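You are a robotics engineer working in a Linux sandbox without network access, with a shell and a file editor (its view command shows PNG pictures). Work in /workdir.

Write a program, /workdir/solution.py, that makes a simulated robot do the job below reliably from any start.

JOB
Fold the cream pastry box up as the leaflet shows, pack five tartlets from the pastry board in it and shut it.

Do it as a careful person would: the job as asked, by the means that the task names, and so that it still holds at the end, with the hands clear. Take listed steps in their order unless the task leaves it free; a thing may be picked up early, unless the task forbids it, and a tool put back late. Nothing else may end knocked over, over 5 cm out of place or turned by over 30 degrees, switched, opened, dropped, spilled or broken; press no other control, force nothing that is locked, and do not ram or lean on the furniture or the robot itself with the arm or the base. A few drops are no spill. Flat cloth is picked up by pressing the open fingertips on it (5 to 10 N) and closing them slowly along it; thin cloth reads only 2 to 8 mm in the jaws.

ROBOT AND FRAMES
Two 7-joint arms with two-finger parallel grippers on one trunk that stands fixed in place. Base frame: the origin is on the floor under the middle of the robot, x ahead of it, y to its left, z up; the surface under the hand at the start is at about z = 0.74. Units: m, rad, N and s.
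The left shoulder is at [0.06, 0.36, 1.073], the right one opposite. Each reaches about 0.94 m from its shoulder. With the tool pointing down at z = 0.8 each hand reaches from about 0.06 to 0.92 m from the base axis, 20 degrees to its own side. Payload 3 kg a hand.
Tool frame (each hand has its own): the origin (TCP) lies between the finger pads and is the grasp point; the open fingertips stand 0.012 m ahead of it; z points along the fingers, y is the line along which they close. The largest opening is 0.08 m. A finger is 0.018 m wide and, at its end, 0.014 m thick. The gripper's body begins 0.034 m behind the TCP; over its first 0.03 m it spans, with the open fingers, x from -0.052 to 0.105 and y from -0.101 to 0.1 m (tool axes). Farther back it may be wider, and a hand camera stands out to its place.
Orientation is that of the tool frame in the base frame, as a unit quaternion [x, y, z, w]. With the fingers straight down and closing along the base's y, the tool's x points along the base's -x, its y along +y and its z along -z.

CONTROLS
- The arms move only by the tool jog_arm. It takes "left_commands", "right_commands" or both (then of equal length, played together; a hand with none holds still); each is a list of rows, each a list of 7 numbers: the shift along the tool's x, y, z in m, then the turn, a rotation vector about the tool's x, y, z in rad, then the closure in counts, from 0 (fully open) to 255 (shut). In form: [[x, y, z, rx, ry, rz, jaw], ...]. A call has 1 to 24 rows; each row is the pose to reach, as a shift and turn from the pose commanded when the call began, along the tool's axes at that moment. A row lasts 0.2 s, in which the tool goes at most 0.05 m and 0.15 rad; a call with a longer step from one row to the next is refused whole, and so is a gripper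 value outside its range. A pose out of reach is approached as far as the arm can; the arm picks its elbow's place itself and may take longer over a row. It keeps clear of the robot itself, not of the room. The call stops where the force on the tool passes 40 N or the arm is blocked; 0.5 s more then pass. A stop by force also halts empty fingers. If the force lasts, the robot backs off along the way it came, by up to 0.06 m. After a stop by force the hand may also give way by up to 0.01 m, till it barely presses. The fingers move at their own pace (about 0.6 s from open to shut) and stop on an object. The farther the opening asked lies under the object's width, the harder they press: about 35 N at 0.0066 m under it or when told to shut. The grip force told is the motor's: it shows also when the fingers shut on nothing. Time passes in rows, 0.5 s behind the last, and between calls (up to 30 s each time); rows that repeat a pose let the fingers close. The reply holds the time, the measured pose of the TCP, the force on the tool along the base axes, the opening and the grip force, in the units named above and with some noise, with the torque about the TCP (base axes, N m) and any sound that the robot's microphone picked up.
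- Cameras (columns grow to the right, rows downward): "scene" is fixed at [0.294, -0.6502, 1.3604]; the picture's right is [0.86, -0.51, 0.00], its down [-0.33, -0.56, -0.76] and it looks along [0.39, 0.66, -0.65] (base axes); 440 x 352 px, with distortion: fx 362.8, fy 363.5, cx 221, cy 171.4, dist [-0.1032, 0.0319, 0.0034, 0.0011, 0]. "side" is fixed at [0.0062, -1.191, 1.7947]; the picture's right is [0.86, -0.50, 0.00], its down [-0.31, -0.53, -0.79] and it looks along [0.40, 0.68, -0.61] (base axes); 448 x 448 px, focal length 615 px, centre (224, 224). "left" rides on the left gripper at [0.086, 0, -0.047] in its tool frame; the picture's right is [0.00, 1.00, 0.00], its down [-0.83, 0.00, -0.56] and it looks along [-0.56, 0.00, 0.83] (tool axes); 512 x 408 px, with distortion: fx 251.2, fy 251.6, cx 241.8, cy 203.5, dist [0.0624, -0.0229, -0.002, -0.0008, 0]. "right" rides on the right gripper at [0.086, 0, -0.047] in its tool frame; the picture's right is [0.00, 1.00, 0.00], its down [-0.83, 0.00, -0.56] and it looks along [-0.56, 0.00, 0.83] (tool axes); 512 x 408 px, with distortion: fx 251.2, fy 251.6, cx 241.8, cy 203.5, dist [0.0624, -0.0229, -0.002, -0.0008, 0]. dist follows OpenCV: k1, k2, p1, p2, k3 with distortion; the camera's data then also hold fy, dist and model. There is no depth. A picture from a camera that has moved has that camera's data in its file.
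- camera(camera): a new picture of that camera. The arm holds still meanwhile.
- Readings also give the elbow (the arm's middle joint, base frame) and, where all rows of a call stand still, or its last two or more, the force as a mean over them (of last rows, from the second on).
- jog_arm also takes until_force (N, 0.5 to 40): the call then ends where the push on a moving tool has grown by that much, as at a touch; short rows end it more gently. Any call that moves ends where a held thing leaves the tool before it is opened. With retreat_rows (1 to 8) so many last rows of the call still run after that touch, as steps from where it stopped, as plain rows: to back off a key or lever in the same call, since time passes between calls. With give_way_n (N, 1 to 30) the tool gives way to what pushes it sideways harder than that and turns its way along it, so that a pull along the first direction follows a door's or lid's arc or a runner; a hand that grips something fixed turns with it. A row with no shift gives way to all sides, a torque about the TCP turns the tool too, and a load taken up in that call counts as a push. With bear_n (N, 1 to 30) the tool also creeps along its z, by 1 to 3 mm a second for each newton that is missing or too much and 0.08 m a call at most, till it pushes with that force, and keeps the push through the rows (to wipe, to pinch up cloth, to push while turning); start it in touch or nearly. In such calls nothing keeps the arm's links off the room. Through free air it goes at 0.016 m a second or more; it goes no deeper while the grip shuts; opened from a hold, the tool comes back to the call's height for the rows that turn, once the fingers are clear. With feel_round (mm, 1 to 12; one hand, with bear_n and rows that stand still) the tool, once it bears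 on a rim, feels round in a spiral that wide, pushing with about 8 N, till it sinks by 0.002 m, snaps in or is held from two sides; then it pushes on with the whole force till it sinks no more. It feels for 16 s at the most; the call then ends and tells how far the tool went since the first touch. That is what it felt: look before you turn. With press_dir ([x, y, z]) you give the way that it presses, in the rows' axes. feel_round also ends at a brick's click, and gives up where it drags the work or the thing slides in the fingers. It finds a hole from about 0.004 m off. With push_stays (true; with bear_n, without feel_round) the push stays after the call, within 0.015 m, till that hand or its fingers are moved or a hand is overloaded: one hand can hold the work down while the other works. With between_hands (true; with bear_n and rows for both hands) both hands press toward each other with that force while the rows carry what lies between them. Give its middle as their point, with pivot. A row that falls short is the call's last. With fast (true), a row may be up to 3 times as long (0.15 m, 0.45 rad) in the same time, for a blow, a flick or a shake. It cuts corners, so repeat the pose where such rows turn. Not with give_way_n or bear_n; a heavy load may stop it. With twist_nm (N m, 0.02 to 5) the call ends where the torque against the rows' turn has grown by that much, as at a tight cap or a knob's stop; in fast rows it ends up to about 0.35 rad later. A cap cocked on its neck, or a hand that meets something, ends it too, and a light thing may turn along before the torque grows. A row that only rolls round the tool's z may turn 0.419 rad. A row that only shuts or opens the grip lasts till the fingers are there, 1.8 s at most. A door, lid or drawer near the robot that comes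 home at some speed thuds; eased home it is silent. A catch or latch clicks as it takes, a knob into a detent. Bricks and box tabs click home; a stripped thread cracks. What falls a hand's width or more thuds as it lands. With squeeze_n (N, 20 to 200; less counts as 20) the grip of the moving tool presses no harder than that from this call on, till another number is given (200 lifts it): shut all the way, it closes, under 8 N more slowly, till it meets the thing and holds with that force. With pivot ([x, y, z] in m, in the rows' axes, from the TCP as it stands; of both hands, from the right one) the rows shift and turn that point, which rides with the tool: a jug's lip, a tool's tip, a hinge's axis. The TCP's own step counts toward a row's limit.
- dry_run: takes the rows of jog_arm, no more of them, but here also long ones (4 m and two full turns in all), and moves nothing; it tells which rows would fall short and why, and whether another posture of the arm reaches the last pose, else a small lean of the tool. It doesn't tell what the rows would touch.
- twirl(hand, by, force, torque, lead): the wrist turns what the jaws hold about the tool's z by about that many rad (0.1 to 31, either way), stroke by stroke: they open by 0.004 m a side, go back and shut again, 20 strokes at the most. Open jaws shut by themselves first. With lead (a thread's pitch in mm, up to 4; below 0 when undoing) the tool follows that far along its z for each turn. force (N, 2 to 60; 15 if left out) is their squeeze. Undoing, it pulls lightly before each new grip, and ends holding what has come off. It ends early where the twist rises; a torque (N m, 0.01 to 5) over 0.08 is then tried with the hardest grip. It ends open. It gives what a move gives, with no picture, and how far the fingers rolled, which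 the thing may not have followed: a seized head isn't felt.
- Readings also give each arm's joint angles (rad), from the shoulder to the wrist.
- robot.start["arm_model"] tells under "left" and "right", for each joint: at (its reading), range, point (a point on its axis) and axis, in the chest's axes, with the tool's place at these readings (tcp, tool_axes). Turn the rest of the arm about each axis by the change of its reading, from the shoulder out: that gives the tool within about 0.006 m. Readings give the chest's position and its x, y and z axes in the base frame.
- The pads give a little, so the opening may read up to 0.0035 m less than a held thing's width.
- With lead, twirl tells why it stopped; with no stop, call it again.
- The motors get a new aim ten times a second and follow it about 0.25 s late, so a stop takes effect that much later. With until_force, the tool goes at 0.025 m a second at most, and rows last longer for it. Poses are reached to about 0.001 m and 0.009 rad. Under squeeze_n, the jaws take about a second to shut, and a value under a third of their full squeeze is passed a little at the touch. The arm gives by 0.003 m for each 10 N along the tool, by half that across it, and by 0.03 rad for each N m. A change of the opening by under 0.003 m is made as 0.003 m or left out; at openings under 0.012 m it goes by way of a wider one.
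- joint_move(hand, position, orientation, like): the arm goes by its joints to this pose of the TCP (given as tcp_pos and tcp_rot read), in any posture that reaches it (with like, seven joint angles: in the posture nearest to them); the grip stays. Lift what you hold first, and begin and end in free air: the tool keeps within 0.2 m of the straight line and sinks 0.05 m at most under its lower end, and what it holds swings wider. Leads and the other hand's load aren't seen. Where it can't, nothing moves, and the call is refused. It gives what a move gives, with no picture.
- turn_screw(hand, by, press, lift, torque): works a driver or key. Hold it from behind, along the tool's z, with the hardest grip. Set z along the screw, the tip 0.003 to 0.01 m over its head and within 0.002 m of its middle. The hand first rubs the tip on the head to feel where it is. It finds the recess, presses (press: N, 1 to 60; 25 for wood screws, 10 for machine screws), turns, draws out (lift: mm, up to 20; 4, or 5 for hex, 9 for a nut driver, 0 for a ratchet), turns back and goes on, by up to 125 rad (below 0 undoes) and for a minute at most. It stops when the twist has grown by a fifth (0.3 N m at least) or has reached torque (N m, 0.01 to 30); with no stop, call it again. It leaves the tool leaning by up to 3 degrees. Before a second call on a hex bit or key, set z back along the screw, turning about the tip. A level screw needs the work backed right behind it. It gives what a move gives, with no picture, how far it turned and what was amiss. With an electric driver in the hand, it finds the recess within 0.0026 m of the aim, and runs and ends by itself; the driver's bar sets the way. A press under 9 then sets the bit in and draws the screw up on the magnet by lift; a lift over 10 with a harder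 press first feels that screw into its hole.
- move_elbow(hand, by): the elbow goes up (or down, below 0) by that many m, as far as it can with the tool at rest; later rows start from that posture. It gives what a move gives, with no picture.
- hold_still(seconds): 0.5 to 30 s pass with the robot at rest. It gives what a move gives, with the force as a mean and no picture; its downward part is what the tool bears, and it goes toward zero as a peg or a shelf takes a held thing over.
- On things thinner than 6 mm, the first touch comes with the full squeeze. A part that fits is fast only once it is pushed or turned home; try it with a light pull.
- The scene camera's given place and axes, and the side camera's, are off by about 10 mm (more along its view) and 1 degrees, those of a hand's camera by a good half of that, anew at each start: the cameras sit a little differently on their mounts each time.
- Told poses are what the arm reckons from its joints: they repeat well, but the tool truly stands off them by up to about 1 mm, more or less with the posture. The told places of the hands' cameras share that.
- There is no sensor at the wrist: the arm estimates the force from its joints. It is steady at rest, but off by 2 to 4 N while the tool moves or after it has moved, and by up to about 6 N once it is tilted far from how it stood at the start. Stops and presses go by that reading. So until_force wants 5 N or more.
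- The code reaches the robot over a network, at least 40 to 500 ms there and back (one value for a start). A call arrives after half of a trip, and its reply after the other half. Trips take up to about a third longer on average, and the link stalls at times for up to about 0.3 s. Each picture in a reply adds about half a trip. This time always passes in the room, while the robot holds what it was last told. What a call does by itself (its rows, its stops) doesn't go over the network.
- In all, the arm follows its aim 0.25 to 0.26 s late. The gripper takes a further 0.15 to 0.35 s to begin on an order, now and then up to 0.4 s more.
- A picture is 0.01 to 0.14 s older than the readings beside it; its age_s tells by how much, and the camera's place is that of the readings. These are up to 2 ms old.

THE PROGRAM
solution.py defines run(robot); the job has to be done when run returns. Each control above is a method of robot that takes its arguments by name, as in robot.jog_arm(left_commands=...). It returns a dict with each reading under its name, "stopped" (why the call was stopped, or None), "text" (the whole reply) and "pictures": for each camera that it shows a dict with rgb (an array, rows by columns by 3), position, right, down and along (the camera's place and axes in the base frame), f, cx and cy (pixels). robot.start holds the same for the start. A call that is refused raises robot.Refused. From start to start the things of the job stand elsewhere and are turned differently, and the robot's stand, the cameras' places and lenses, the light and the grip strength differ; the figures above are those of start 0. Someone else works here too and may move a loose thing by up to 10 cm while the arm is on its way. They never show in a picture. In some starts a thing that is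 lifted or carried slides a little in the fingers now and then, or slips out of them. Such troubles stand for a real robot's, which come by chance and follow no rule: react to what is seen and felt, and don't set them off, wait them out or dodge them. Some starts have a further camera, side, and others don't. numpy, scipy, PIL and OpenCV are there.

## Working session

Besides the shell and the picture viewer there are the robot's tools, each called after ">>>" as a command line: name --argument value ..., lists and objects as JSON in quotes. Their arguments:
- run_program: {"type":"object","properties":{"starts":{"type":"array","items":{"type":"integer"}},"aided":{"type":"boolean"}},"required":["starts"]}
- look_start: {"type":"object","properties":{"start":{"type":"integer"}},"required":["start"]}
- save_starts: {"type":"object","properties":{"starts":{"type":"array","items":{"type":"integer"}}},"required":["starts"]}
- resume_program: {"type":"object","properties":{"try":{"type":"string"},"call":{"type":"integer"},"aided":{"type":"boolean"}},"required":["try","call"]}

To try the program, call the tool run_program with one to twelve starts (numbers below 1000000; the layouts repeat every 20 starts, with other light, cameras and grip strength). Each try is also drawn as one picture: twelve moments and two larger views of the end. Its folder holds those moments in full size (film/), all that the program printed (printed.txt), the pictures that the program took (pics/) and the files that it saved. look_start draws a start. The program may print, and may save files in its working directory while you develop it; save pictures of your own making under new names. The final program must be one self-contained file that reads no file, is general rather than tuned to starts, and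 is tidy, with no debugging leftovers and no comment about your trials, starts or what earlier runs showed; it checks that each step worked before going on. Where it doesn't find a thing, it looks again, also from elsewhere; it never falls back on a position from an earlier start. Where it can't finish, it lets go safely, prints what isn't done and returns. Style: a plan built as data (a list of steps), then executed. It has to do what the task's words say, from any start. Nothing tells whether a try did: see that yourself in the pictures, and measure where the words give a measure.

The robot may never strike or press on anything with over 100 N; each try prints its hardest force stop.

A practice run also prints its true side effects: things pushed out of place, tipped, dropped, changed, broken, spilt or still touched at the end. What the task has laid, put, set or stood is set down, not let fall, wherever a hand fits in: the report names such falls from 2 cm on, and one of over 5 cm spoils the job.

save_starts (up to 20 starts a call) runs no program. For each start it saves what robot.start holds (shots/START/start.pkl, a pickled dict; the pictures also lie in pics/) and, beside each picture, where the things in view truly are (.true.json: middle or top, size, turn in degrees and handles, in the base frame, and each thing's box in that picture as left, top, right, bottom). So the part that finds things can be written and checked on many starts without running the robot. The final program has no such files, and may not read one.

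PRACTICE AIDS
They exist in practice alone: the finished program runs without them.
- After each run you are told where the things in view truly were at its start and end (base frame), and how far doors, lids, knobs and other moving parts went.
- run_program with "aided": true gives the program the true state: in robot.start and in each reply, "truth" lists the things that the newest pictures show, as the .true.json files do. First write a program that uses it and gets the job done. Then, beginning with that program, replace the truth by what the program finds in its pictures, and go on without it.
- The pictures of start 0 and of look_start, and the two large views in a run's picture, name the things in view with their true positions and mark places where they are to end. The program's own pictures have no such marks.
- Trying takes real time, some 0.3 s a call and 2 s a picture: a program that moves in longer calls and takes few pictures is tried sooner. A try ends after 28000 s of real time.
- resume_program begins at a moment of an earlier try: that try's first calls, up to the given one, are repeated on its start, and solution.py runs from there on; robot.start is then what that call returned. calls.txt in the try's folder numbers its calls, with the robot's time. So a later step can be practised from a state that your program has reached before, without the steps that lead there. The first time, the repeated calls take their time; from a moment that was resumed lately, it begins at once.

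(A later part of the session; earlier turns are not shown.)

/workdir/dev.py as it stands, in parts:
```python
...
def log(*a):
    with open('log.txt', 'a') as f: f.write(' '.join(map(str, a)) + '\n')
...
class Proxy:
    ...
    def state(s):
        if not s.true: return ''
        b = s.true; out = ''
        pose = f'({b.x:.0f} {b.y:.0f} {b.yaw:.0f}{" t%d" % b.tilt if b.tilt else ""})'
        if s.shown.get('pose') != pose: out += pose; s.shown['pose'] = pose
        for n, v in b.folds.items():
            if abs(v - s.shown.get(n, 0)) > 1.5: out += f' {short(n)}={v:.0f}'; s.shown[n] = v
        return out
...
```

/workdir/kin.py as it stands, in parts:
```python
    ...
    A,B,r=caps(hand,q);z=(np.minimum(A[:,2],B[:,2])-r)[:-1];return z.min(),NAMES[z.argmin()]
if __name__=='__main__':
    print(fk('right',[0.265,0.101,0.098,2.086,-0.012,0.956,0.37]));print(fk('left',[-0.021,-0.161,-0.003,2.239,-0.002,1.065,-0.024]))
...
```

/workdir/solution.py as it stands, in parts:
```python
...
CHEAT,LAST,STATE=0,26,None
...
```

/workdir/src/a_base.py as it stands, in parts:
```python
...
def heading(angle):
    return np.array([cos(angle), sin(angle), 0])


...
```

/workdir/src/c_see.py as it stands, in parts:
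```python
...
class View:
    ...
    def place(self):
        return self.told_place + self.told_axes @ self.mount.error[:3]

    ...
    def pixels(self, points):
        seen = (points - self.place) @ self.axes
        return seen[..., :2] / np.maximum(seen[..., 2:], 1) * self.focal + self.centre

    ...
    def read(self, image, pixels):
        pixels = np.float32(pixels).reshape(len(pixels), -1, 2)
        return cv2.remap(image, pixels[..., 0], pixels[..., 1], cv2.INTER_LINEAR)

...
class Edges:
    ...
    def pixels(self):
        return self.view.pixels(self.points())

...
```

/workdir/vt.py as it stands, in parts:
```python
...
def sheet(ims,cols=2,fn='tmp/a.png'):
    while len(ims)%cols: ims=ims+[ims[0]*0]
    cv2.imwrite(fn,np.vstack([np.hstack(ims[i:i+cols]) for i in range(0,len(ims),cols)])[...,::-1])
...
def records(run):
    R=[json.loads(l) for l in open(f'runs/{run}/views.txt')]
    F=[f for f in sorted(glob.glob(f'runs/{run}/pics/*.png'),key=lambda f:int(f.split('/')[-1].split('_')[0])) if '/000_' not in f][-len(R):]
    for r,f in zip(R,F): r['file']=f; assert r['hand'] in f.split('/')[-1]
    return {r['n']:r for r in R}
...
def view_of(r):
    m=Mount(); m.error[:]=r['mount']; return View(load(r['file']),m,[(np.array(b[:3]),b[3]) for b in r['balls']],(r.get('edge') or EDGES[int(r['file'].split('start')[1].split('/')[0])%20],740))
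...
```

>>> run_program --starts '[68,72,55,46,56,49,59,42]' --aided true

```text
start 68: the program ran to its end; ended at 867 s after 447 calls; force stops 1, the hardest at 40 N; side effects: none; picture: runs/058_start68/film.png
truly, at the start (base frame, m): cream pastry box middle [0.635, -0.189, 0.741], turned -125.0 degrees; tartlet middle [0.569, 0.285, 0.761], turned 159.0 degrees; cream pastry box inside top [0.636, -0.19, 0.743], turned -125.0 degrees; tartlet middle [0.714, 0.249, 0.761], turned -176.0 degrees; tartlet middle [0.728, 0.339, 0.761], turned 109.0 degrees; tartlet middle [0.635, 0.222, 0.761], turned -151.0 degrees; tartlet middle [0.649, 0.312, 0.761], turned 134.0 degrees; cream pastry box inner wall middle [0.51, -0.102, 0.741], turned to 0.0 degrees (shut 90.0, open 0.0); cream pastry box wall top middle [0.532, -0.117, 0.741], turned to -0.0 degrees (shut 90.0, open 0.0); cream pastry box front wall middle [0.554, -0.133, 0.741], turned to -0.0 degrees (shut 90.0, open 0.0); cream pastry box right front ear middle [0.484, -0.231, 0.741], turned to -0.0 degrees (shut 90.0, open 0.0); cream pastry box left front ear middle [0.622, -0.033, 0.741], turned to -0.0 degrees (shut 90.0, open 0.0); pastry board middle [0.662, 0.274, 0.746], turned 109.0 degrees; cream pastry box right side middle [0.566, -0.288, 0.741], turned to 0.0 degrees (shut 90.0, open 0.0); cream pastry box left side middle [0.704, -0.09, 0.741], turned to 0.0 degrees (shut 90.0, open 0.0); cream pastry box back wall middle [0.715, -0.245, 0.741], turned to -0.0 degrees (shut 90.0, open 0.0)
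truly, at the end (base frame, m): cream pastry box middle [0.58, -0.071, 0.741], turned -176.0 degrees; tartlet middle [0.541, -0.117, 0.752], turned 83.0 degrees; cream pastry box inside top [0.58, -0.073, 0.743], turned -176.0 degrees; tartlet middle [0.624, -0.108, 0.752], turned 53.0 degrees; tartlet middle [0.534, -0.043, 0.752], turned 137.0 degrees; tartlet middle [0.617, -0.036, 0.752], turned 108.0 degrees; tartlet middle [0.575, -0.079, 0.752], turned 115.0 degrees; pastry board middle [0.662, 0.274, 0.746], turned 109.0 degrees; cream pastry box wall top middle [0.575, 0.0, 0.79], turned to 89.1 degrees (shut 90.0, open 0.0); cream pastry box front wall middle [0.574, 0.003, 0.766], turned to 89.4 degrees (shut 90.0, open 0.0); cream pastry box left front ear middle [0.642, 0.005, 0.766], turned to 89.6 degrees (shut 90.0, open 0.0); cream pastry box inner wall middle [0.575, -0.004, 0.766], turned to 91.5 degrees (shut 90.0, open 0.0); cream pastry box lid flap middle [0.575, -0.008, 0.77], turned to 85.5 degrees (shut 90.0, open 0.0); cream pastry box right front ear middle [0.508, -0.005, 0.766], turned to 89.6 degrees (shut 90.0, open 0.0); cream pastry box back wall middle [0.586, -0.146, 0.766], turned to 87.3 degrees (shut 90.0, open 0.0); cream pastry box lid middle [0.58, -0.078, 0.789], turned to 92.7 degrees (shut 90.0, open 0.0)
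truly, parts that move: cream pastry box inner wall turns from 90 (shut) to 0 (open) degrees: 0 at the start, 0 to 105.4 on the way, 91.5 at the end; cream pastry box wall top turns from 90 (shut) to 0 (open) degrees: -0 at the start, -0 to 96.7 on the way, 89.1 at the end; cream pastry box front wall turns from 90 (shut) to 0 (open) degrees: -0 at the start, -0 to 91.3 on the way, 89.4 at the end; cream pastry box right front ear turns from 90 (shut) to 0 (open) degrees: -0 at the start, -2.1 to 152.7 on the way, 89.6 at the end; cream pastry box left front ear turns from 90 (shut) to 0 (open) degrees: -0 at the start, -1.4 to 152.5 on the way, 89.6 at the end; cream pastry box right side turns from 90 (shut) to 0 (open) degrees: 0 at the start, -0.1 to 136 on the way, 89.8 at the end; cream pastry box left side turns from 90 (shut) to 0 (open) degrees: 0 at the start, 0 to 135.4 on the way, 89.3 at the end; cream pastry box back wall turns from 90 (shut) to 0 (open) degrees: -0 at the start, -0.5 to 90.5 on the way, 87.3 at the end
lay the blank square: stopped in row 9 (right hand): the force on the tool passed its limit at 40 N (the readings are from after the stop); the commanded pose is now the measured one
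shut the lid: the lid rests at 83 degrees

start 72: the program ran to its end; ended at 951 s after 591 calls; force stops 0; side effects: none; picture: runs/058_start72/film.png
truly, at the start (base frame, m): cream pastry box middle [0.698, -0.251, 0.741], turned -173.0 degrees; tartlet middle [0.824, 0.092, 0.761], turned 23.0 degrees; cream pastry box inside top [0.698, -0.253, 0.743], turned -173.0 degrees; tartlet middle [0.745, 0.136, 0.761], turned 98.0 degrees; tartlet middle [0.822, 0.008, 0.761], turned -2.0 degrees; tartlet middle [0.826, 0.176, 0.761], turned 48.0 degrees; tartlet middle [0.743, 0.052, 0.761], turned 73.0 degrees; cream pastry box right back ear middle [0.591, -0.363, 0.741], turned to 0.0 degrees (shut 90.0, open 0.0); cream pastry box right side middle [0.578, -0.266, 0.741], turned to 0.0 degrees (shut 90.0, open 0.0); cream pastry box right lid wing middle [0.613, -0.458, 0.741], turned to 0.0 degrees (shut 90.0, open 0.0); cream pastry box back wall middle [0.71, -0.348, 0.741], turned to -0.0 degrees (shut 90.0, open 0.0); cream pastry box right front ear middle [0.565, -0.167, 0.741], turned to -0.0 degrees (shut 90.0, open 0.0); cream pastry box lid middle [0.722, -0.441, 0.741], turned to 0.0 degrees (shut 90.0, open 0.0); cream pastry box front wall middle [0.685, -0.153, 0.741], turned to -0.0 degrees (shut 90.0, open 0.0); cream pastry box wall top middle [0.682, -0.126, 0.741], turned to -0.0 degrees (shut 90.0, open 0.0); cream pastry box inner wall middle [0.678, -0.1, 0.741], turned to 0.0 degrees (shut 90.0, open 0.0)
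truly, at the end (base frame, m): cream pastry box middle [0.622, -0.118, 0.741], turned -179.0 degrees; tartlet middle [0.583, -0.162, 0.752], turned 32.0 degrees; cream pastry box inside top [0.623, -0.12, 0.743], turned -179.0 degrees; tartlet middle [0.664, -0.157, 0.752], turned 13.0 degrees; tartlet middle [0.578, -0.086, 0.752], turned -25.0 degrees; tartlet middle [0.662, -0.082, 0.752], turned -43.0 degrees; tartlet middle [0.833, 0.01, 0.761], turned 1.0 degrees; cream pastry box lid flap middle [0.627, -0.385, 0.79], turned to 48.0 degrees (shut 90.0, open 0.0); cream pastry box lid middle [0.626, -0.308, 0.76], turned to 5.4 degrees (shut 90.0, open 0.0); cream pastry box right lid wing middle [0.533, -0.309, 0.778], turned to 87.5 degrees (shut 90.0, open 0.0); cream pastry box left lid wing middle [0.718, -0.305, 0.778], turned to 88.5 degrees (shut 90.0, open 0.0); cream pastry box back wall middle [0.624, -0.216, 0.744], turned to 5.7 degrees (shut 90.0, open 0.0); cream pastry box right back ear middle [0.555, -0.191, 0.765], turned to 86.4 degrees (shut 90.0, open 0.0); cream pastry box left back ear middle [0.693, -0.187, 0.765], turned to 91.4 degrees (shut 90.0, open 0.0); cream pastry box wall top middle [0.621, -0.047, 0.79], turned to 82.6 degrees (shut 90.0, open 0.0); pastry board middle [0.791, 0.093, 0.746], turned 1.0 degrees
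truly, parts that move: cream pastry box right back ear turns from 90 (shut) to 0 (open) degrees: 0 at the start, -1.5 to 154.7 on the way, 86.4 at the end; cream pastry box right side turns from 90 (shut) to 0 (open) degrees: 0 at the start, -1 to 135.5 on the way, 91 at the end; cream pastry box right lid wing turns from 90 (shut) to 0 (open) degrees: 0 at the start, 0 to 149.1 on the way, 87.5 at the end; cream pastry box back wall turns from 90 (shut) to 0 (open) degrees: -0 at the start, -0.7 to 5.7 on the way, 5.7 at the end; cream pastry box right front ear turns from 90 (shut) to 0 (open) degrees: -0 at the start, -1.5 to 152.5 on the way, 89.6 at the end; cream pastry box lid turns from 90 (shut) to 0 (open) degrees: 0 at the start, -0.2 to 38.6 on the way, 5.4 at the end; cream pastry box front wall turns from 90 (shut) to 0 (open) degrees: -0 at the start, -0 to 91.3 on the way, 89.5 at the end; cream pastry box wall top turns from 90 (shut) to 0 (open) degrees: -0 at the start, -0 to 98.1 on the way, 82.6 at the end
raise the far side: the pad slid off the edge
raise the far side: the pad slid off the edge
raise the far side: the pad slid off the edge
pack tartlet 4: no tartlet is to be seen
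pack tartlet 4: no tartlet is to be seen
pack tartlet 5: no tartlet is to be seen
pack tartlet 5: no tartlet is to be seen
pack tartlet 5: no tartlet is to be seen
pack tartlet 5: no tartlet is to be seen
pack tartlet 5: no tartlet is to be seen
pack tartlet 5: no tartlet is to be seen
Not done: pack tartlet 5

start 55: the program ran to its end; ended at 868 s after 423 calls; force stops 0; side effects: none; picture: runs/058_start55/film.png
truly, at the start (base frame, m): cream pastry box middle [0.684, -0.161, 0.741], turned -151.0 degrees; tartlet middle [0.732, 0.258, 0.761], turned -112.0 degrees; cream pastry box inside top [0.684, -0.163, 0.743], turned -151.0 degrees; tartlet middle [0.819, 0.282, 0.761], turned -37.0 degrees; tartlet middle [0.762, 0.343, 0.761], turned -62.0 degrees; tartlet middle [0.79, 0.197, 0.761], turned -87.0 degrees; tartlet middle [0.675, 0.319, 0.761], turned -137.0 degrees; cream pastry box front wall middle [0.635, -0.076, 0.741], turned to -0.0 degrees (shut 90.0, open 0.0); cream pastry box wall top middle [0.622, -0.052, 0.741], turned to -0.0 degrees (shut 90.0, open 0.0); cream pastry box inner wall middle [0.609, -0.028, 0.741], turned to 0.0 degrees (shut 90.0, open 0.0); cream pastry box right side middle [0.578, -0.221, 0.741], turned to 0.0 degrees (shut 90.0, open 0.0); cream pastry box right front ear middle [0.53, -0.133, 0.741], turned to -0.0 degrees (shut 90.0, open 0.0); cream pastry box left side middle [0.789, -0.102, 0.741], turned to 0.0 degrees (shut 90.0, open 0.0); cream pastry box back wall middle [0.732, -0.247, 0.741], turned to -0.0 degrees (shut 90.0, open 0.0); cream pastry box left front ear middle [0.74, -0.015, 0.741], turned to -0.0 degrees (shut 90.0, open 0.0); cream pastry box right back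 ear middle [0.627, -0.306, 0.741], turned to 0.0 degrees (shut 90.0, open 0.0)
truly, at the end (base frame, m): cream pastry box middle [0.624, -0.078, 0.741], turned -179.0 degrees; tartlet middle [0.581, -0.115, 0.752], turned 138.0 degrees; cream pastry box inside top [0.624, -0.08, 0.743], turned -179.0 degrees; tartlet middle [0.668, -0.117, 0.752], turned -76.0 degrees; tartlet middle [0.582, -0.043, 0.752], turned -149.0 degrees; tartlet middle [0.666, -0.041, 0.752], turned -163.0 degrees; tartlet middle [0.625, -0.08, 0.752], turned -30.0 degrees; cream pastry box wall top middle [0.622, -0.007, 0.79], turned to 84.4 degrees (shut 90.0, open 0.0); pastry board middle [0.761, 0.285, 0.746], turned -137.0 degrees; cream pastry box front wall middle [0.622, -0.004, 0.766], turned to 89.4 degrees (shut 90.0, open 0.0); cream pastry box inner wall middle [0.622, -0.011, 0.767], turned to 94.7 degrees (shut 90.0, open 0.0); cream pastry box lid flap middle [0.622, -0.016, 0.77], turned to 87.0 degrees (shut 90.0, open 0.0); cream pastry box left front ear middle [0.69, -0.006, 0.766], turned to 89.6 degrees (shut 90.0, open 0.0); cream pastry box back wall middle [0.625, -0.154, 0.766], turned to 87.3 degrees (shut 90.0, open 0.0); cream pastry box right back ear middle [0.555, -0.15, 0.765], turned to 89.5 degrees (shut 90.0, open 0.0); cream pastry box left back ear middle [0.695, -0.148, 0.766], turned to 89.5 degrees (shut 90.0, open 0.0)
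truly, parts that move: cream pastry box front wall turns from 90 (shut) to 0 (open) degrees: -0 at the start, -0 to 91.2 on the way, 89.4 at the end; cream pastry box wall top turns from 90 (shut) to 0 (open) degrees: -0 at the start, -0 to 97 on the way, 84.4 at the end; cream pastry box inner wall turns from 90 (shut) to 0 (open) degrees: 0 at the start, 0 to 109.9 on the way, 94.7 at the end; cream pastry box right side turns from 90 (shut) to 0 (open) degrees: 0 at the start, -2 to 136 on the way, 90.7 at the end; cream pastry box right front ear turns from 90 (shut) to 0 (open) degrees: -0 at the start, -2.1 to 152.3 on the way, 89.6 at the end; cream pastry box left side turns from 90 (shut) to 0 (open) degrees: 0 at the start, 0 to 135.2 on the way, 88.9 at the end; cream pastry box back wall turns from 90 (shut) to 0 (open) degrees: -0 at the start, -0.5 to 90.6 on the way, 87.3 at the end; cream pastry box left front ear turns from 90 (shut) to 0 (open) degrees: -0 at the start, -1.2 to 151.9 on the way, 89.6 at the end
raise the far side: the pad slid off the edge
pack tartlet 2: no tartlet is to be seen

start 46: the program ran to its end; ended at 812 s after 431 calls; force stops 0; side effects: none; picture: runs/058_start46/film.png
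truly, at the start (base frame, m): cream pastry box middle [0.706, -0.226, 0.741], turned 119.0 degrees; tartlet middle [0.812, 0.155, 0.761], turned -165.0 degrees; cream pastry box inside top [0.704, -0.226, 0.743], turned 119.0 degrees; tartlet middle [0.739, 0.114, 0.761], turned -140.0 degrees; tartlet middle [0.809, 0.246, 0.761], turned 120.0 degrees; tartlet middle [0.736, 0.204, 0.761], turned 145.0 degrees; tartlet middle [0.663, 0.163, 0.761], turned 170.0 degrees; cream pastry box right back ear middle [0.561, -0.168, 0.741], turned to 0.0 degrees (shut 90.0, open 0.0); cream pastry box right lid wing middle [0.482, -0.224, 0.741], turned to 0.0 degrees (shut 90.0, open 0.0); cream pastry box right side middle [0.647, -0.12, 0.741], turned to 0.0 degrees (shut 90.0, open 0.0); cream pastry box back wall middle [0.62, -0.274, 0.741], turned to -0.0 degrees (shut 90.0, open 0.0); cream pastry box lid middle [0.539, -0.319, 0.741], turned to -0.0 degrees (shut 90.0, open 0.0); cream pastry box lid flap middle [0.462, -0.362, 0.741], turned to -0.0 degrees (shut 90.0, open 0.0); pastry board middle [0.756, 0.169, 0.746], turned 120.0 degrees; cream pastry box right front ear middle [0.734, -0.072, 0.741], turned to -0.0 degrees (shut 90.0, open 0.0); cream pastry box left lid wing middle [0.59, -0.417, 0.741], turned to 0.0 degrees (shut 90.0, open 0.0)
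truly, at the end (base frame, m): cream pastry box middle [0.622, -0.08, 0.741], turned -178.0 degrees; tartlet middle [0.581, -0.121, 0.752], turned 100.0 degrees; cream pastry box inside top [0.622, -0.082, 0.743], turned -178.0 degrees; tartlet middle [0.665, -0.12, 0.752], turned 69.0 degrees; tartlet middle [0.577, -0.046, 0.752], turned 152.0 degrees; tartlet middle [0.663, -0.047, 0.752], turned 40.0 degrees; tartlet middle [0.622, -0.082, 0.752], turned -148.0 degrees; pastry board middle [0.756, 0.169, 0.746], turned 120.0 degrees; cream pastry box wall top middle [0.619, -0.009, 0.79], turned to 85.9 degrees (shut 90.0, open 0.0); cream pastry box front wall middle [0.619, -0.006, 0.766], turned to 89.4 degrees (shut 90.0, open 0.0); cream pastry box inner wall middle [0.62, -0.013, 0.766], turned to 93.3 degrees (shut 90.0, open 0.0); cream pastry box lid flap middle [0.62, -0.018, 0.769], turned to 86.7 degrees (shut 90.0, open 0.0); cream pastry box right front ear middle [0.553, -0.011, 0.765], turned to 89.6 degrees (shut 90.0, open 0.0); cream pastry box left front ear middle [0.687, -0.007, 0.766], turned to 89.6 degrees (shut 90.0, open 0.0); cream pastry box back wall middle [0.624, -0.155, 0.766], turned to 87.4 degrees (shut 90.0, open 0.0); cream pastry box right back ear middle [0.555, -0.153, 0.765], turned to 89.5 degrees (shut 90.0, open 0.0)
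truly, parts that move: cream pastry box right back ear turns from 90 (shut) to 0 (open) degrees: 0 at the start, -0.4 to 153.9 on the way, 89.5 at the end; cream pastry box right lid wing turns from 90 (shut) to 0 (open) degrees: 0 at the start, 0 to 153.3 on the way, 89.4 at the end; cream pastry box right side turns from 90 (shut) to 0 (open) degrees: 0 at the start, -1.6 to 134.6 on the way, 91.2 at the end; cream pastry box back wall turns from 90 (shut) to 0 (open) degrees: -0 at the start, -0.8 to 90.5 on the way, 87.4 at the end; cream pastry box lid turns from 90 (shut) to 0 (open) degrees: -0 at the start, -0.2 to 93 on the way, 93 at the end; cream pastry box lid flap turns from 90 (shut) to 0 (open) degrees: -0 at the start, -0 to 97.4 on the way, 86.7 at the end; cream pastry box right front ear turns from 90 (shut) to 0 (open) degrees: -0 at the start, -0.5 to 154.6 on the way, 89.6 at the end; cream pastry box left lid wing turns from 90 (shut) to 0 (open) degrees: 0 at the start, 0 to 155.7 on the way, 91.5 at the end

start 56: the program ran to its end; ended at 681 s after 370 calls; force stops 1, the hardest at 40 N; side effects: none; picture: runs/058_start56/film.png
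truly, at the start (base frame, m): cream pastry box middle [0.557, -0.168, 0.741], turned 165.0 degrees; tartlet middle [0.731, 0.139, 0.761], turned -36.0 degrees; cream pastry box inside top [0.557, -0.17, 0.743], turned 165.0 degrees; tartlet middle [0.563, 0.127, 0.761], turned -86.0 degrees; tartlet middle [0.647, 0.133, 0.761], turned -61.0 degrees; tartlet middle [0.599, 0.21, 0.761], turned -11.0 degrees; tartlet middle [0.683, 0.216, 0.761], turned 14.0 degrees; cream pastry box back wall middle [0.531, -0.263, 0.741], turned to -0.0 degrees (shut 90.0, open 0.0); cream pastry box right side middle [0.441, -0.136, 0.741], turned to 0.0 degrees (shut 90.0, open 0.0); cream pastry box front wall middle [0.583, -0.073, 0.741], turned to -0.0 degrees (shut 90.0, open 0.0); cream pastry box left side middle [0.673, -0.2, 0.741], turned to 0.0 degrees (shut 90.0, open 0.0); cream pastry box right back ear middle [0.415, -0.231, 0.741], turned to 0.0 degrees (shut 90.0, open 0.0); cream pastry box wall top middle [0.59, -0.047, 0.741], turned to -0.0 degrees (shut 90.0, open 0.0); cream pastry box left back ear middle [0.647, -0.294, 0.741], turned to 0.0 degrees (shut 90.0, open 0.0); cream pastry box right front ear middle [0.467, -0.04, 0.741], turned to -0.0 degrees (shut 90.0, open 0.0); cream pastry box inner wall middle [0.597, -0.021, 0.741], turned to 0.0 degrees (shut 90.0, open 0.0)
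truly, at the end (base frame, m): cream pastry box middle [0.581, -0.081, 0.741], turned -178.0 degrees; tartlet middle [0.731, 0.139, 0.761], turned -36.0 degrees; cream pastry box inside top [0.581, -0.083, 0.743], turned -178.0 degrees; tartlet middle [0.563, 0.127, 0.761], turned -86.0 degrees; tartlet middle [0.647, 0.133, 0.761], turned -61.0 degrees; tartlet middle [0.599, 0.21, 0.761], turned -11.0 degrees; tartlet middle [0.683, 0.216, 0.761], turned 14.0 degrees; cream pastry box lid flap middle [0.588, -0.346, 0.792], turned to 52.8 degrees (shut 90.0, open 0.0); pastry board middle [0.644, 0.173, 0.746], turned -86.0 degrees; cream pastry box left lid wing middle [0.678, -0.267, 0.779], turned to 89.7 degrees (shut 90.0, open 0.0); cream pastry box lid middle [0.586, -0.271, 0.76], turned to 5.7 degrees (shut 90.0, open 0.0); cream pastry box right lid wing middle [0.494, -0.272, 0.779], turned to 90.8 degrees (shut 90.0, open 0.0); cream pastry box wall top middle [0.579, -0.01, 0.79], turned to 85.9 degrees (shut 90.0, open 0.0); cream pastry box front wall middle [0.579, -0.007, 0.766], turned to 89.4 degrees (shut 90.0, open 0.0); cream pastry box left front ear middle [0.646, -0.008, 0.766], turned to 89.6 degrees (shut 90.0, open 0.0); cream pastry box inner wall middle [0.579, -0.014, 0.766], turned to 93.2 degrees (shut 90.0, open 0.0)
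truly, parts that move: cream pastry box back wall turns from 90 (shut) to 0 (open) degrees: -0 at the start, -0.6 to 42.7 on the way, 5.8 at the end; cream pastry box right side turns from 90 (shut) to 0 (open) degrees: 0 at the start, 0 to 136.3 on the way, 89.8 at the end; cream pastry box front wall turns from 90 (shut) to 0 (open) degrees: -0 at the start, -0 to 91.2 on the way, 89.4 at the end; cream pastry box left side turns from 90 (shut) to 0 (open) degrees: 0 at the start, 0 to 136.1 on the way, 89 at the end; cream pastry box right back ear turns from 90 (shut) to 0 (open) degrees: 0 at the start, -2.7 to 154.4 on the way, 90 at the end; cream pastry box wall top turns from 90 (shut) to 0 (open) degrees: -0 at the start, -0 to 98.1 on the way, 85.9 at the end; cream pastry box left back ear turns from 90 (shut) to 0 (open) degrees: 0 at the start, -2.4 to 157.2 on the way, 89.9 at the end; cream pastry box right front ear turns from 90 (shut) to 0 (open) degrees: -0 at the start, -2.6 to 152.1 on the way, 89.6 at the end
lay the blank square: a pose is out of reach
lay the blank square: a pose is out of reach
raise the far side: stopped in row 2 (left hand): the force on the tool passed its limit at 40 N (the readings are from after the stop); the commanded pose is now the measured one
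pack tartlet 1: no tartlet is to be seen
pack tartlet 1: no tartlet is to be seen
pack tartlet 1: no tartlet is to be seen
pack tartlet 1: no tartlet is to be seen
pack tartlet 1: no tartlet is to be seen
pack tartlet 1: no tartlet is to be seen
Not done: pack tartlet 1

start 49: the program ran to its end; ended at 593 s after 292 calls; force stops 3, the hardest at 45 N; side effects: none; picture: runs/058_start49/film.png
truly, at the start (base frame, m): cream pastry box middle [0.681, -0.176, 0.741], turned -178.0 degrees; tartlet middle [0.738, 0.223, 0.761], turned 89.0 degrees; cream pastry box inside top [0.681, -0.177, 0.743], turned -178.0 degrees; tartlet middle [0.741, 0.133, 0.761], turned 139.0 degrees; tartlet middle [0.813, 0.187, 0.761], turned 64.0 degrees; tartlet middle [0.662, 0.26, 0.761], turned 114.0 degrees; tartlet middle [0.665, 0.169, 0.761], turned 164.0 degrees; cream pastry box right back ear middle [0.565, -0.278, 0.741], turned to 0.0 degrees (shut 90.0, open 0.0); cream pastry box right side middle [0.56, -0.181, 0.741], turned to 0.0 degrees (shut 90.0, open 0.0); cream pastry box back wall middle [0.685, -0.274, 0.741], turned to -0.0 degrees (shut 90.0, open 0.0); cream pastry box right lid wing middle [0.579, -0.374, 0.741], turned to 0.0 degrees (shut 90.0, open 0.0); cream pastry box lid middle [0.689, -0.367, 0.741], turned to 0.0 degrees (shut 90.0, open 0.0); pastry board middle [0.72, 0.187, 0.746], turned 64.0 degrees; cream pastry box right front ear middle [0.556, -0.081, 0.741], turned to -0.0 degrees (shut 90.0, open 0.0); cream pastry box front wall middle [0.676, -0.077, 0.741], turned to -0.0 degrees (shut 90.0, open 0.0); cream pastry box left back ear middle [0.805, -0.268, 0.741], turned to 0.0 degrees (shut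 90.0, open 0.0)
truly, at the end (base frame, m): cream pastry box middle [0.588, -0.111, 0.742], turned -179.0 degrees; tartlet middle [0.738, 0.223, 0.761], turned 89.0 degrees; cream pastry box inside top [0.588, -0.113, 0.743], turned -179.0 degrees; tartlet middle [0.741, 0.133, 0.761], turned 139.0 degrees; tartlet middle [0.813, 0.187, 0.761], turned 64.0 degrees; tartlet middle [0.662, 0.26, 0.761], turned 114.0 degrees; tartlet middle [0.665, 0.169, 0.761], turned 164.0 degrees; cream pastry box lid flap middle [0.593, -0.391, 0.742], turned to 0.0 degrees (shut 90.0, open 0.0); cream pastry box lid middle [0.592, -0.302, 0.741], turned to 0.0 degrees (shut 90.0, open 0.0); cream pastry box left lid wing middle [0.702, -0.303, 0.742], turned to 0.0 degrees (shut 90.0, open 0.0); pastry board middle [0.72, 0.187, 0.746], turned 64.0 degrees; cream pastry box right lid wing middle [0.481, -0.307, 0.741], turned to 0.0 degrees (shut 90.0, open 0.0); cream pastry box wall top middle [0.587, -0.008, 0.783], turned to 53.7 degrees (shut 90.0, open 0.0); cream pastry box back wall middle [0.59, -0.209, 0.742], turned to -0.0 degrees (shut 90.0, open 0.0); cream pastry box inner wall middle [0.587, -0.032, 0.792], turned to 59.3 degrees (shut 90.0, open 0.0); cream pastry box left back ear middle [0.662, -0.181, 0.769], turned to 89.5 degrees (shut 90.0, open 0.0)
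truly, parts that move: cream pastry box right back ear turns from 90 (shut) to 0 (open) degrees: 0 at the start, -0.6 to 157 on the way, 91.1 at the end; cream pastry box right side turns from 90 (shut) to 0 (open) degrees: 0 at the start, -0.5 to 134.7 on the way, 81.8 at the end; cream pastry box back wall turns from 90 (shut) to 0 (open) degrees: -0 at the start, -0.3 to 0.3 on the way, -0 at the end; cream pastry box right lid wing turns from 90 (shut) to 0 (open) degrees: 0 at the start, 0 to 0 on the way, 0 at the end; cream pastry box lid turns from 90 (shut) to 0 (open) degrees: 0 at the start, 0 to 0.1 on the way, 0 at the end; cream pastry box right front ear turns from 90 (shut) to 0 (open) degrees: -0 at the start, -0.6 to 152 on the way, 91.9 at the end; cream pastry box front wall turns from 90 (shut) to 0 (open) degrees: -0 at the start, -0 to 91 on the way, 51.5 at the end; cream pastry box left back ear turns from 90 (shut) to 0 (open) degrees: 0 at the start, -2.4 to 158.5 on the way, 89.5 at the end
raise the front wall and roll the inner wall over: the front wall rests at 66 degrees, the wall top + inner wall rests at 147 degrees
raise the front wall and roll the inner wall over: stopped in row 3 (left hand): the force on the tool passed its limit at 41 N (the readings are from after the stop); the commanded pose is now the measured one
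raise the front wall and roll the inner wall over: stopped in row 3 (left hand): the force on the tool passed its limit at 41 N (the readings are from after the stop); the commanded pose is now the measured one
raise the front wall and roll the inner wall over: stopped in row 2 (left hand): the force on the tool passed its limit at 45 N (the readings are from after the stop); the commanded pose is now the measured one
Not done: raise the front wall and roll the inner wall over

start 59: the program ran to its end; ended at 833 s after 420 calls; force stops 0; side effects: none; picture: runs/058_start59/film.png
truly, at the start (base frame, m): cream pastry box middle [0.678, -0.194, 0.741], turned 171.0 degrees; tartlet middle [0.69, 0.181, 0.761], turned 51.0 degrees; cream pastry box inside top [0.677, -0.196, 0.743], turned 171.0 degrees; tartlet middle [0.815, 0.263, 0.761], turned 26.0 degrees; tartlet middle [0.724, 0.257, 0.761], turned 76.0 degrees; tartlet middle [0.781, 0.187, 0.761], turned 1.0 degrees; tartlet middle [0.747, 0.11, 0.761], turned -24.0 degrees; cream pastry box right back ear middle [0.543, -0.271, 0.741], turned to 0.0 degrees (shut 90.0, open 0.0); cream pastry box right side middle [0.559, -0.174, 0.741], turned to 0.0 degrees (shut 90.0, open 0.0); cream pastry box right lid wing middle [0.537, -0.368, 0.741], turned to 0.0 degrees (shut 90.0, open 0.0); cream pastry box right front ear middle [0.575, -0.076, 0.741], turned to -0.0 degrees (shut 90.0, open 0.0); cream pastry box back wall middle [0.662, -0.291, 0.741], turned to -0.0 degrees (shut 90.0, open 0.0); pastry board middle [0.744, 0.203, 0.746], turned -24.0 degrees; cream pastry box lid middle [0.646, -0.383, 0.741], turned to 0.0 degrees (shut 90.0, open 0.0); cream pastry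 box front wall middle [0.694, -0.097, 0.741], turned to -0.0 degrees (shut 90.0, open 0.0); cream pastry box wall top middle [0.698, -0.07, 0.741], turned to -0.0 degrees (shut 90.0, open 0.0)
truly, at the end (base frame, m): cream pastry box middle [0.62, -0.081, 0.741], turned -180.0 degrees; tartlet middle [0.578, -0.12, 0.752], turned 7.0 degrees; cream pastry box inside top [0.62, -0.082, 0.743], turned -180.0 degrees; tartlet middle [0.662, -0.12, 0.752], turned -4.0 degrees; tartlet middle [0.618, -0.084, 0.752], turned 34.0 degrees; pastry board middle [0.744, 0.203, 0.746], turned -24.0 degrees; cream pastry box wall top middle [0.62, -0.01, 0.79], turned to 86.4 degrees (shut 90.0, open 0.0); cream pastry box front wall middle [0.62, -0.006, 0.766], turned to 89.4 degrees (shut 90.0, open 0.0); cream pastry box inner wall middle [0.62, -0.013, 0.766], turned to 92.8 degrees (shut 90.0, open 0.0); cream pastry box lid flap middle [0.62, -0.018, 0.769], turned to 86.7 degrees (shut 90.0, open 0.0); cream pastry box right front ear middle [0.553, -0.01, 0.765], turned to 89.6 degrees (shut 90.0, open 0.0); cream pastry box left front ear middle [0.687, -0.009, 0.766], turned to 89.6 degrees (shut 90.0, open 0.0); cream pastry box back wall middle [0.62, -0.156, 0.766], turned to 87.4 degrees (shut 90.0, open 0.0); cream pastry box right back ear middle [0.551, -0.152, 0.765], turned to 89.5 degrees (shut 90.0, open 0.0); cream pastry box left back ear middle [0.69, -0.151, 0.766], turned to 89.4 degrees (shut 90.0, open 0.0); cream pastry box lid middle [0.62, -0.088, 0.789], turned to 92.9 degrees (shut 90.0, open 0.0)
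truly, parts that move: cream pastry box right back ear turns from 90 (shut) to 0 (open) degrees: 0 at the start, -0.4 to 154.7 on the way, 89.5 at the end; cream pastry box right side turns from 90 (shut) to 0 (open) degrees: 0 at the start, -2.1 to 134.5 on the way, 91.2 at the end; cream pastry box right lid wing turns from 90 (shut) to 0 (open) degrees: 0 at the start, -0.1 to 155 on the way, 90.4 at the end; cream pastry box right front ear turns from 90 (shut) to 0 (open) degrees: -0 at the start, -0.4 to 151.9 on the way, 89.6 at the end; cream pastry box back wall turns from 90 (shut) to 0 (open) degrees: -0 at the start, -0.7 to 90.6 on the way, 87.4 at the end; cream pastry box lid turns from 90 (shut) to 0 (open) degrees: 0 at the start, -0.2 to 92.9 on the way, 92.9 at the end; cream pastry box front wall turns from 90 (shut) to 0 (open) degrees: -0 at the start, -0 to 91.2 on the way, 89.4 at the end; cream pastry box wall top turns from 90 (shut) to 0 (open) degrees: -0 at the start, -0 to 97.4 on the way, 86.4 at the end
pack tartlet 3: the tartlet is not in the fingers

start 42: the program ran to its end; ended at 788 s after 380 calls; force stops 1, the hardest at 40 N; side effects: none; picture: runs/058_start42/film.png
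truly, at the start (base frame, m): cream pastry box middle [0.658, -0.16, 0.741], turned -180.0 degrees; tartlet middle [0.653, 0.28, 0.761], turned -178.0 degrees; cream pastry box inside top [0.659, -0.161, 0.743], turned -180.0 degrees; tartlet middle [0.686, 0.357, 0.761], turned 157.0 degrees; tartlet middle [0.743, 0.287, 0.761], turned -128.0 degrees; tartlet middle [0.62, 0.203, 0.761], turned -153.0 degrees; tartlet middle [0.71, 0.21, 0.761], turned -103.0 degrees; cream pastry box front wall middle [0.658, -0.061, 0.741], turned to -0.0 degrees (shut 90.0, open 0.0); cream pastry box wall top middle [0.658, -0.034, 0.741], turned to -0.0 degrees (shut 90.0, open 0.0); cream pastry box inner wall middle [0.657, -0.007, 0.741], turned to -0.0 degrees (shut 90.0, open 0.0); cream pastry box right side middle [0.538, -0.161, 0.741], turned to 0.0 degrees (shut 90.0, open 0.0); cream pastry box right front ear middle [0.537, -0.061, 0.741], turned to -0.0 degrees (shut 90.0, open 0.0); cream pastry box back wall middle [0.659, -0.258, 0.741], turned to -0.0 degrees (shut 90.0, open 0.0); cream pastry box left side middle [0.779, -0.159, 0.741], turned to 0.0 degrees (shut 90.0, open 0.0); cream pastry box left front ear middle [0.778, -0.059, 0.741], turned to -0.0 degrees (shut 90.0, open 0.0); cream pastry box right back ear middle [0.539, -0.258, 0.741], turned to 0.0 degrees (shut 90.0, open 0.0)
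truly, at the end (base frame, m): cream pastry box middle [0.582, -0.085, 0.741], turned 180.0 degrees; tartlet middle [0.54, -0.126, 0.752], turned 132.0 degrees; cream pastry box inside top [0.582, -0.087, 0.743], turned 180.0 degrees; tartlet middle [0.686, 0.357, 0.761], turned 157.0 degrees; tartlet middle [0.743, 0.287, 0.761], turned -128.0 degrees; tartlet middle [0.71, 0.21, 0.761], turned -103.0 degrees; tartlet middle [0.653, 0.28, 0.761], turned -178.0 degrees; cream pastry box lid flap middle [0.582, -0.353, 0.79], turned to 46.1 degrees (shut 90.0, open 0.0); cream pastry box left lid wing middle [0.673, -0.274, 0.779], turned to 91.5 degrees (shut 90.0, open 0.0); cream pastry box lid middle [0.582, -0.275, 0.76], turned to 5.5 degrees (shut 90.0, open 0.0); pastry board middle [0.69, 0.264, 0.746], turned 157.0 degrees; cream pastry box right lid wing middle [0.49, -0.274, 0.779], turned to 90.3 degrees (shut 90.0, open 0.0); cream pastry box wall top middle [0.582, -0.014, 0.79], turned to 86.4 degrees (shut 90.0, open 0.0); cream pastry box front wall middle [0.582, -0.011, 0.766], turned to 89.4 degrees (shut 90.0, open 0.0); cream pastry box inner wall middle [0.582, -0.018, 0.766], turned to 92.7 degrees (shut 90.0, open 0.0); cream pastry box left front ear middle [0.65, -0.014, 0.766], turned to 89.6 degrees (shut 90.0, open 0.0)
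truly, parts that move: cream pastry box front wall turns from 90 (shut) to 0 (open) degrees: -0 at the start, -0 to 91.2 on the way, 89.4 at the end; cream pastry box wall top turns from 90 (shut) to 0 (open) degrees: -0 at the start, -0 to 97.7 on the way, 86.4 at the end; cream pastry box inner wall turns from 90 (shut) to 0 (open) degrees: -0 at the start, -0 to 108.5 on the way, 92.7 at the end; cream pastry box right side turns from 90 (shut) to 0 (open) degrees: 0 at the start, -0.8 to 135.8 on the way, 89.8 at the end; cream pastry box right front ear turns from 90 (shut) to 0 (open) degrees: -0 at the start, -1.9 to 152.2 on the way, 89.6 at the end; cream pastry box back wall turns from 90 (shut) to 0 (open) degrees: -0 at the start, -0.5 to 43.1 on the way, 5.9 at the end; cream pastry box left side turns from 90 (shut) to 0 (open) degrees: 0 at the start, 0 to 135.9 on the way, 89.4 at the end; cream pastry box left front ear turns from 90 (shut) to 0 (open) degrees: -0 at the start, -2 to 151.2 on the way, 89.6 at the end
raise the near side: stopped in row 3 (left hand): the force on the tool passed its limit at 40 N (the readings are from after the stop); the commanded pose is now the measured one
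pack tartlet 2: no tartlet is to be seen
pack tartlet 2: no tartlet is to be seen
pack tartlet 2: no tartlet is to be seen
pack tartlet 2: no tartlet is to be seen
pack tartlet 2: no tartlet is to be seen
pack tartlet 2: no tartlet is to be seen
Not done: pack tartlet 2
```

```bash
cd /workdir
for s in 56 42 72; do echo == $s; sed -n '/^== 21/,$p' runs/058_start$s/log.txt | grep -E "tartlets|!!|^==" | cut -c1-170 | sed -n 1,400p > tmp/l.txt; n=$(grep -n '!!' tmp/l.txt | head -1 | cut -d: -f1); sed -n "$((n>11?n-11:1)),$((n+1))p" tmp/l.txt; done
```

```text
== 56
== 21 pack tartlet 1 (after call 297)
  tartlets in [] out 0 of 5 err
  tartlets in [] out 5 of 5 err [3 0 0] [0 0 0] [ 0 -1  0] [2 0 0] [ 2 -1  0]
  tartlets in [] out 2 of 5 err [ 1 -1  0] [4 0 0]
  tartlets in [] out 0 of 5 err
!! pack tartlet 1: no tartlet is to be seen
  tartlets in [] out 0 of 5 err
== 42
== 21 pack tartlet 1 (after call 291)
  tartlets in [] out 0 of 5 err
  tartlets in [] out 5 of 5 err [-1  0  0] [ 0 -1  0] [ 0 -1  0] [-1  0  0] [0 0 0]
  tartlets in [] out 4 of 5 err [ 0 -1  0] [ 2 -1  0] [1 0 0] [5 1 0]
  tartlets in [] out 1 of 5 err [ 5 -1  0]
  tartlets in [[42, 41]] out 0 of 5 err [0 0 0]
== 22 pack tartlet 2 (after call 309)
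  tartlets in [[41, 47]] out 4 of 5 err [ 1 -6  0] [ 0 -1  0] [0 0 0] [0 0 0] [-1  0  0]
  tartlets in [] out 4 of 5 err [1 0 0] [ 2 -2  0] [4 0 0] [3 2 0]
  tartlets in [] out 0 of 5 err
!! pack tartlet 2: no tartlet is to be seen
  tartlets in [[42, 41]] out 0 of 5 err [0 0 0]
== 72
  tartlets in [] out 1 of 5 err [ 5 -1  1]
  tartlets in [[-41, 41], [41, 44], [43, -31]] out 0 of 5 err [0 0 1] [-1  0  1] [ 0 -2  1]
== 24 pack tartlet 4 (after call 376)
  tartlets in [[-44, 44]] out 2 of 5 err [ 3 -3  1] [0 1 1] [1 0 1]
  tartlets in [] out 2 of 5 err [1 0 1] [ 5 -5  1]
  tartlets in [] out 1 of 5 err [ 9 -4  1]
  tartlets in [] out 2 of 5 err [1 0 1] [ 5 -4  1]
  tartlets in [] out 1 of 5 err [ 9 -3  1]
  tartlets in [] out 2 of 5 err [1 0 1] [ 4 -4  1]
  tartlets in [] out 1 of 5 err [ 8 -4  1]
  tartlets in [] out 2 of 5 err [ 0 -1  1] [ 3 -3  1]
!! pack tartlet 4: no tartlet is to be seen
  tartlets in [[41, 44], [-41, 41], [43, -31]] out 0 of 5 err [-1  0  1] [0 0 1] [ 0 -2  1]
```

```bash
cd /workdir && cat > v10.py <<'E'
from vt import *
import sys
def tviews(run):
    R=records(run); L=open(f'runs/{run}/log.txt').read().split('\n'); 
    first=[json.loads(l) for l in open(f'runs/{run}/state.txt')]; n0=[s['n'] for s in first if s['index']==21]
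    return [r for n,r in R.items() if n0 and n>n0[0] and r['hand']=='left']
if __name__=='__main__':
    ims=[]
    for run,idx in (('058_start56',(2,3)),('058_start42',(3,7)),('058_start72',(17,18))):
        rs=tviews(run)
        for i in idx:
            r=rs[i]; v=view_of(r); im=np.clip(v.rgb,0,255).astype(np.uint8); im[~v.clear]=im[~v.clear]//2+(0,0,60)
            for t in r['tarts']:
                c=np.array(t)+[0,0,9]; p=v.pixels(c+25*np.array([heading(a) for a in range(0,360,15)]))
                for q in p: cv2.circle(im,tuple(np.rint(q).astype(int).tolist()),1,(0,255,0),-1)
            cv2.putText(im,f'{run} {r["n"]} z={v.place[2]-740:.0f}',(5,15),0,0.5,(255,255,255)); ims.append(im)
    sheet(ims,2)
E
python3 v10.py
```

```text
(no output)
```

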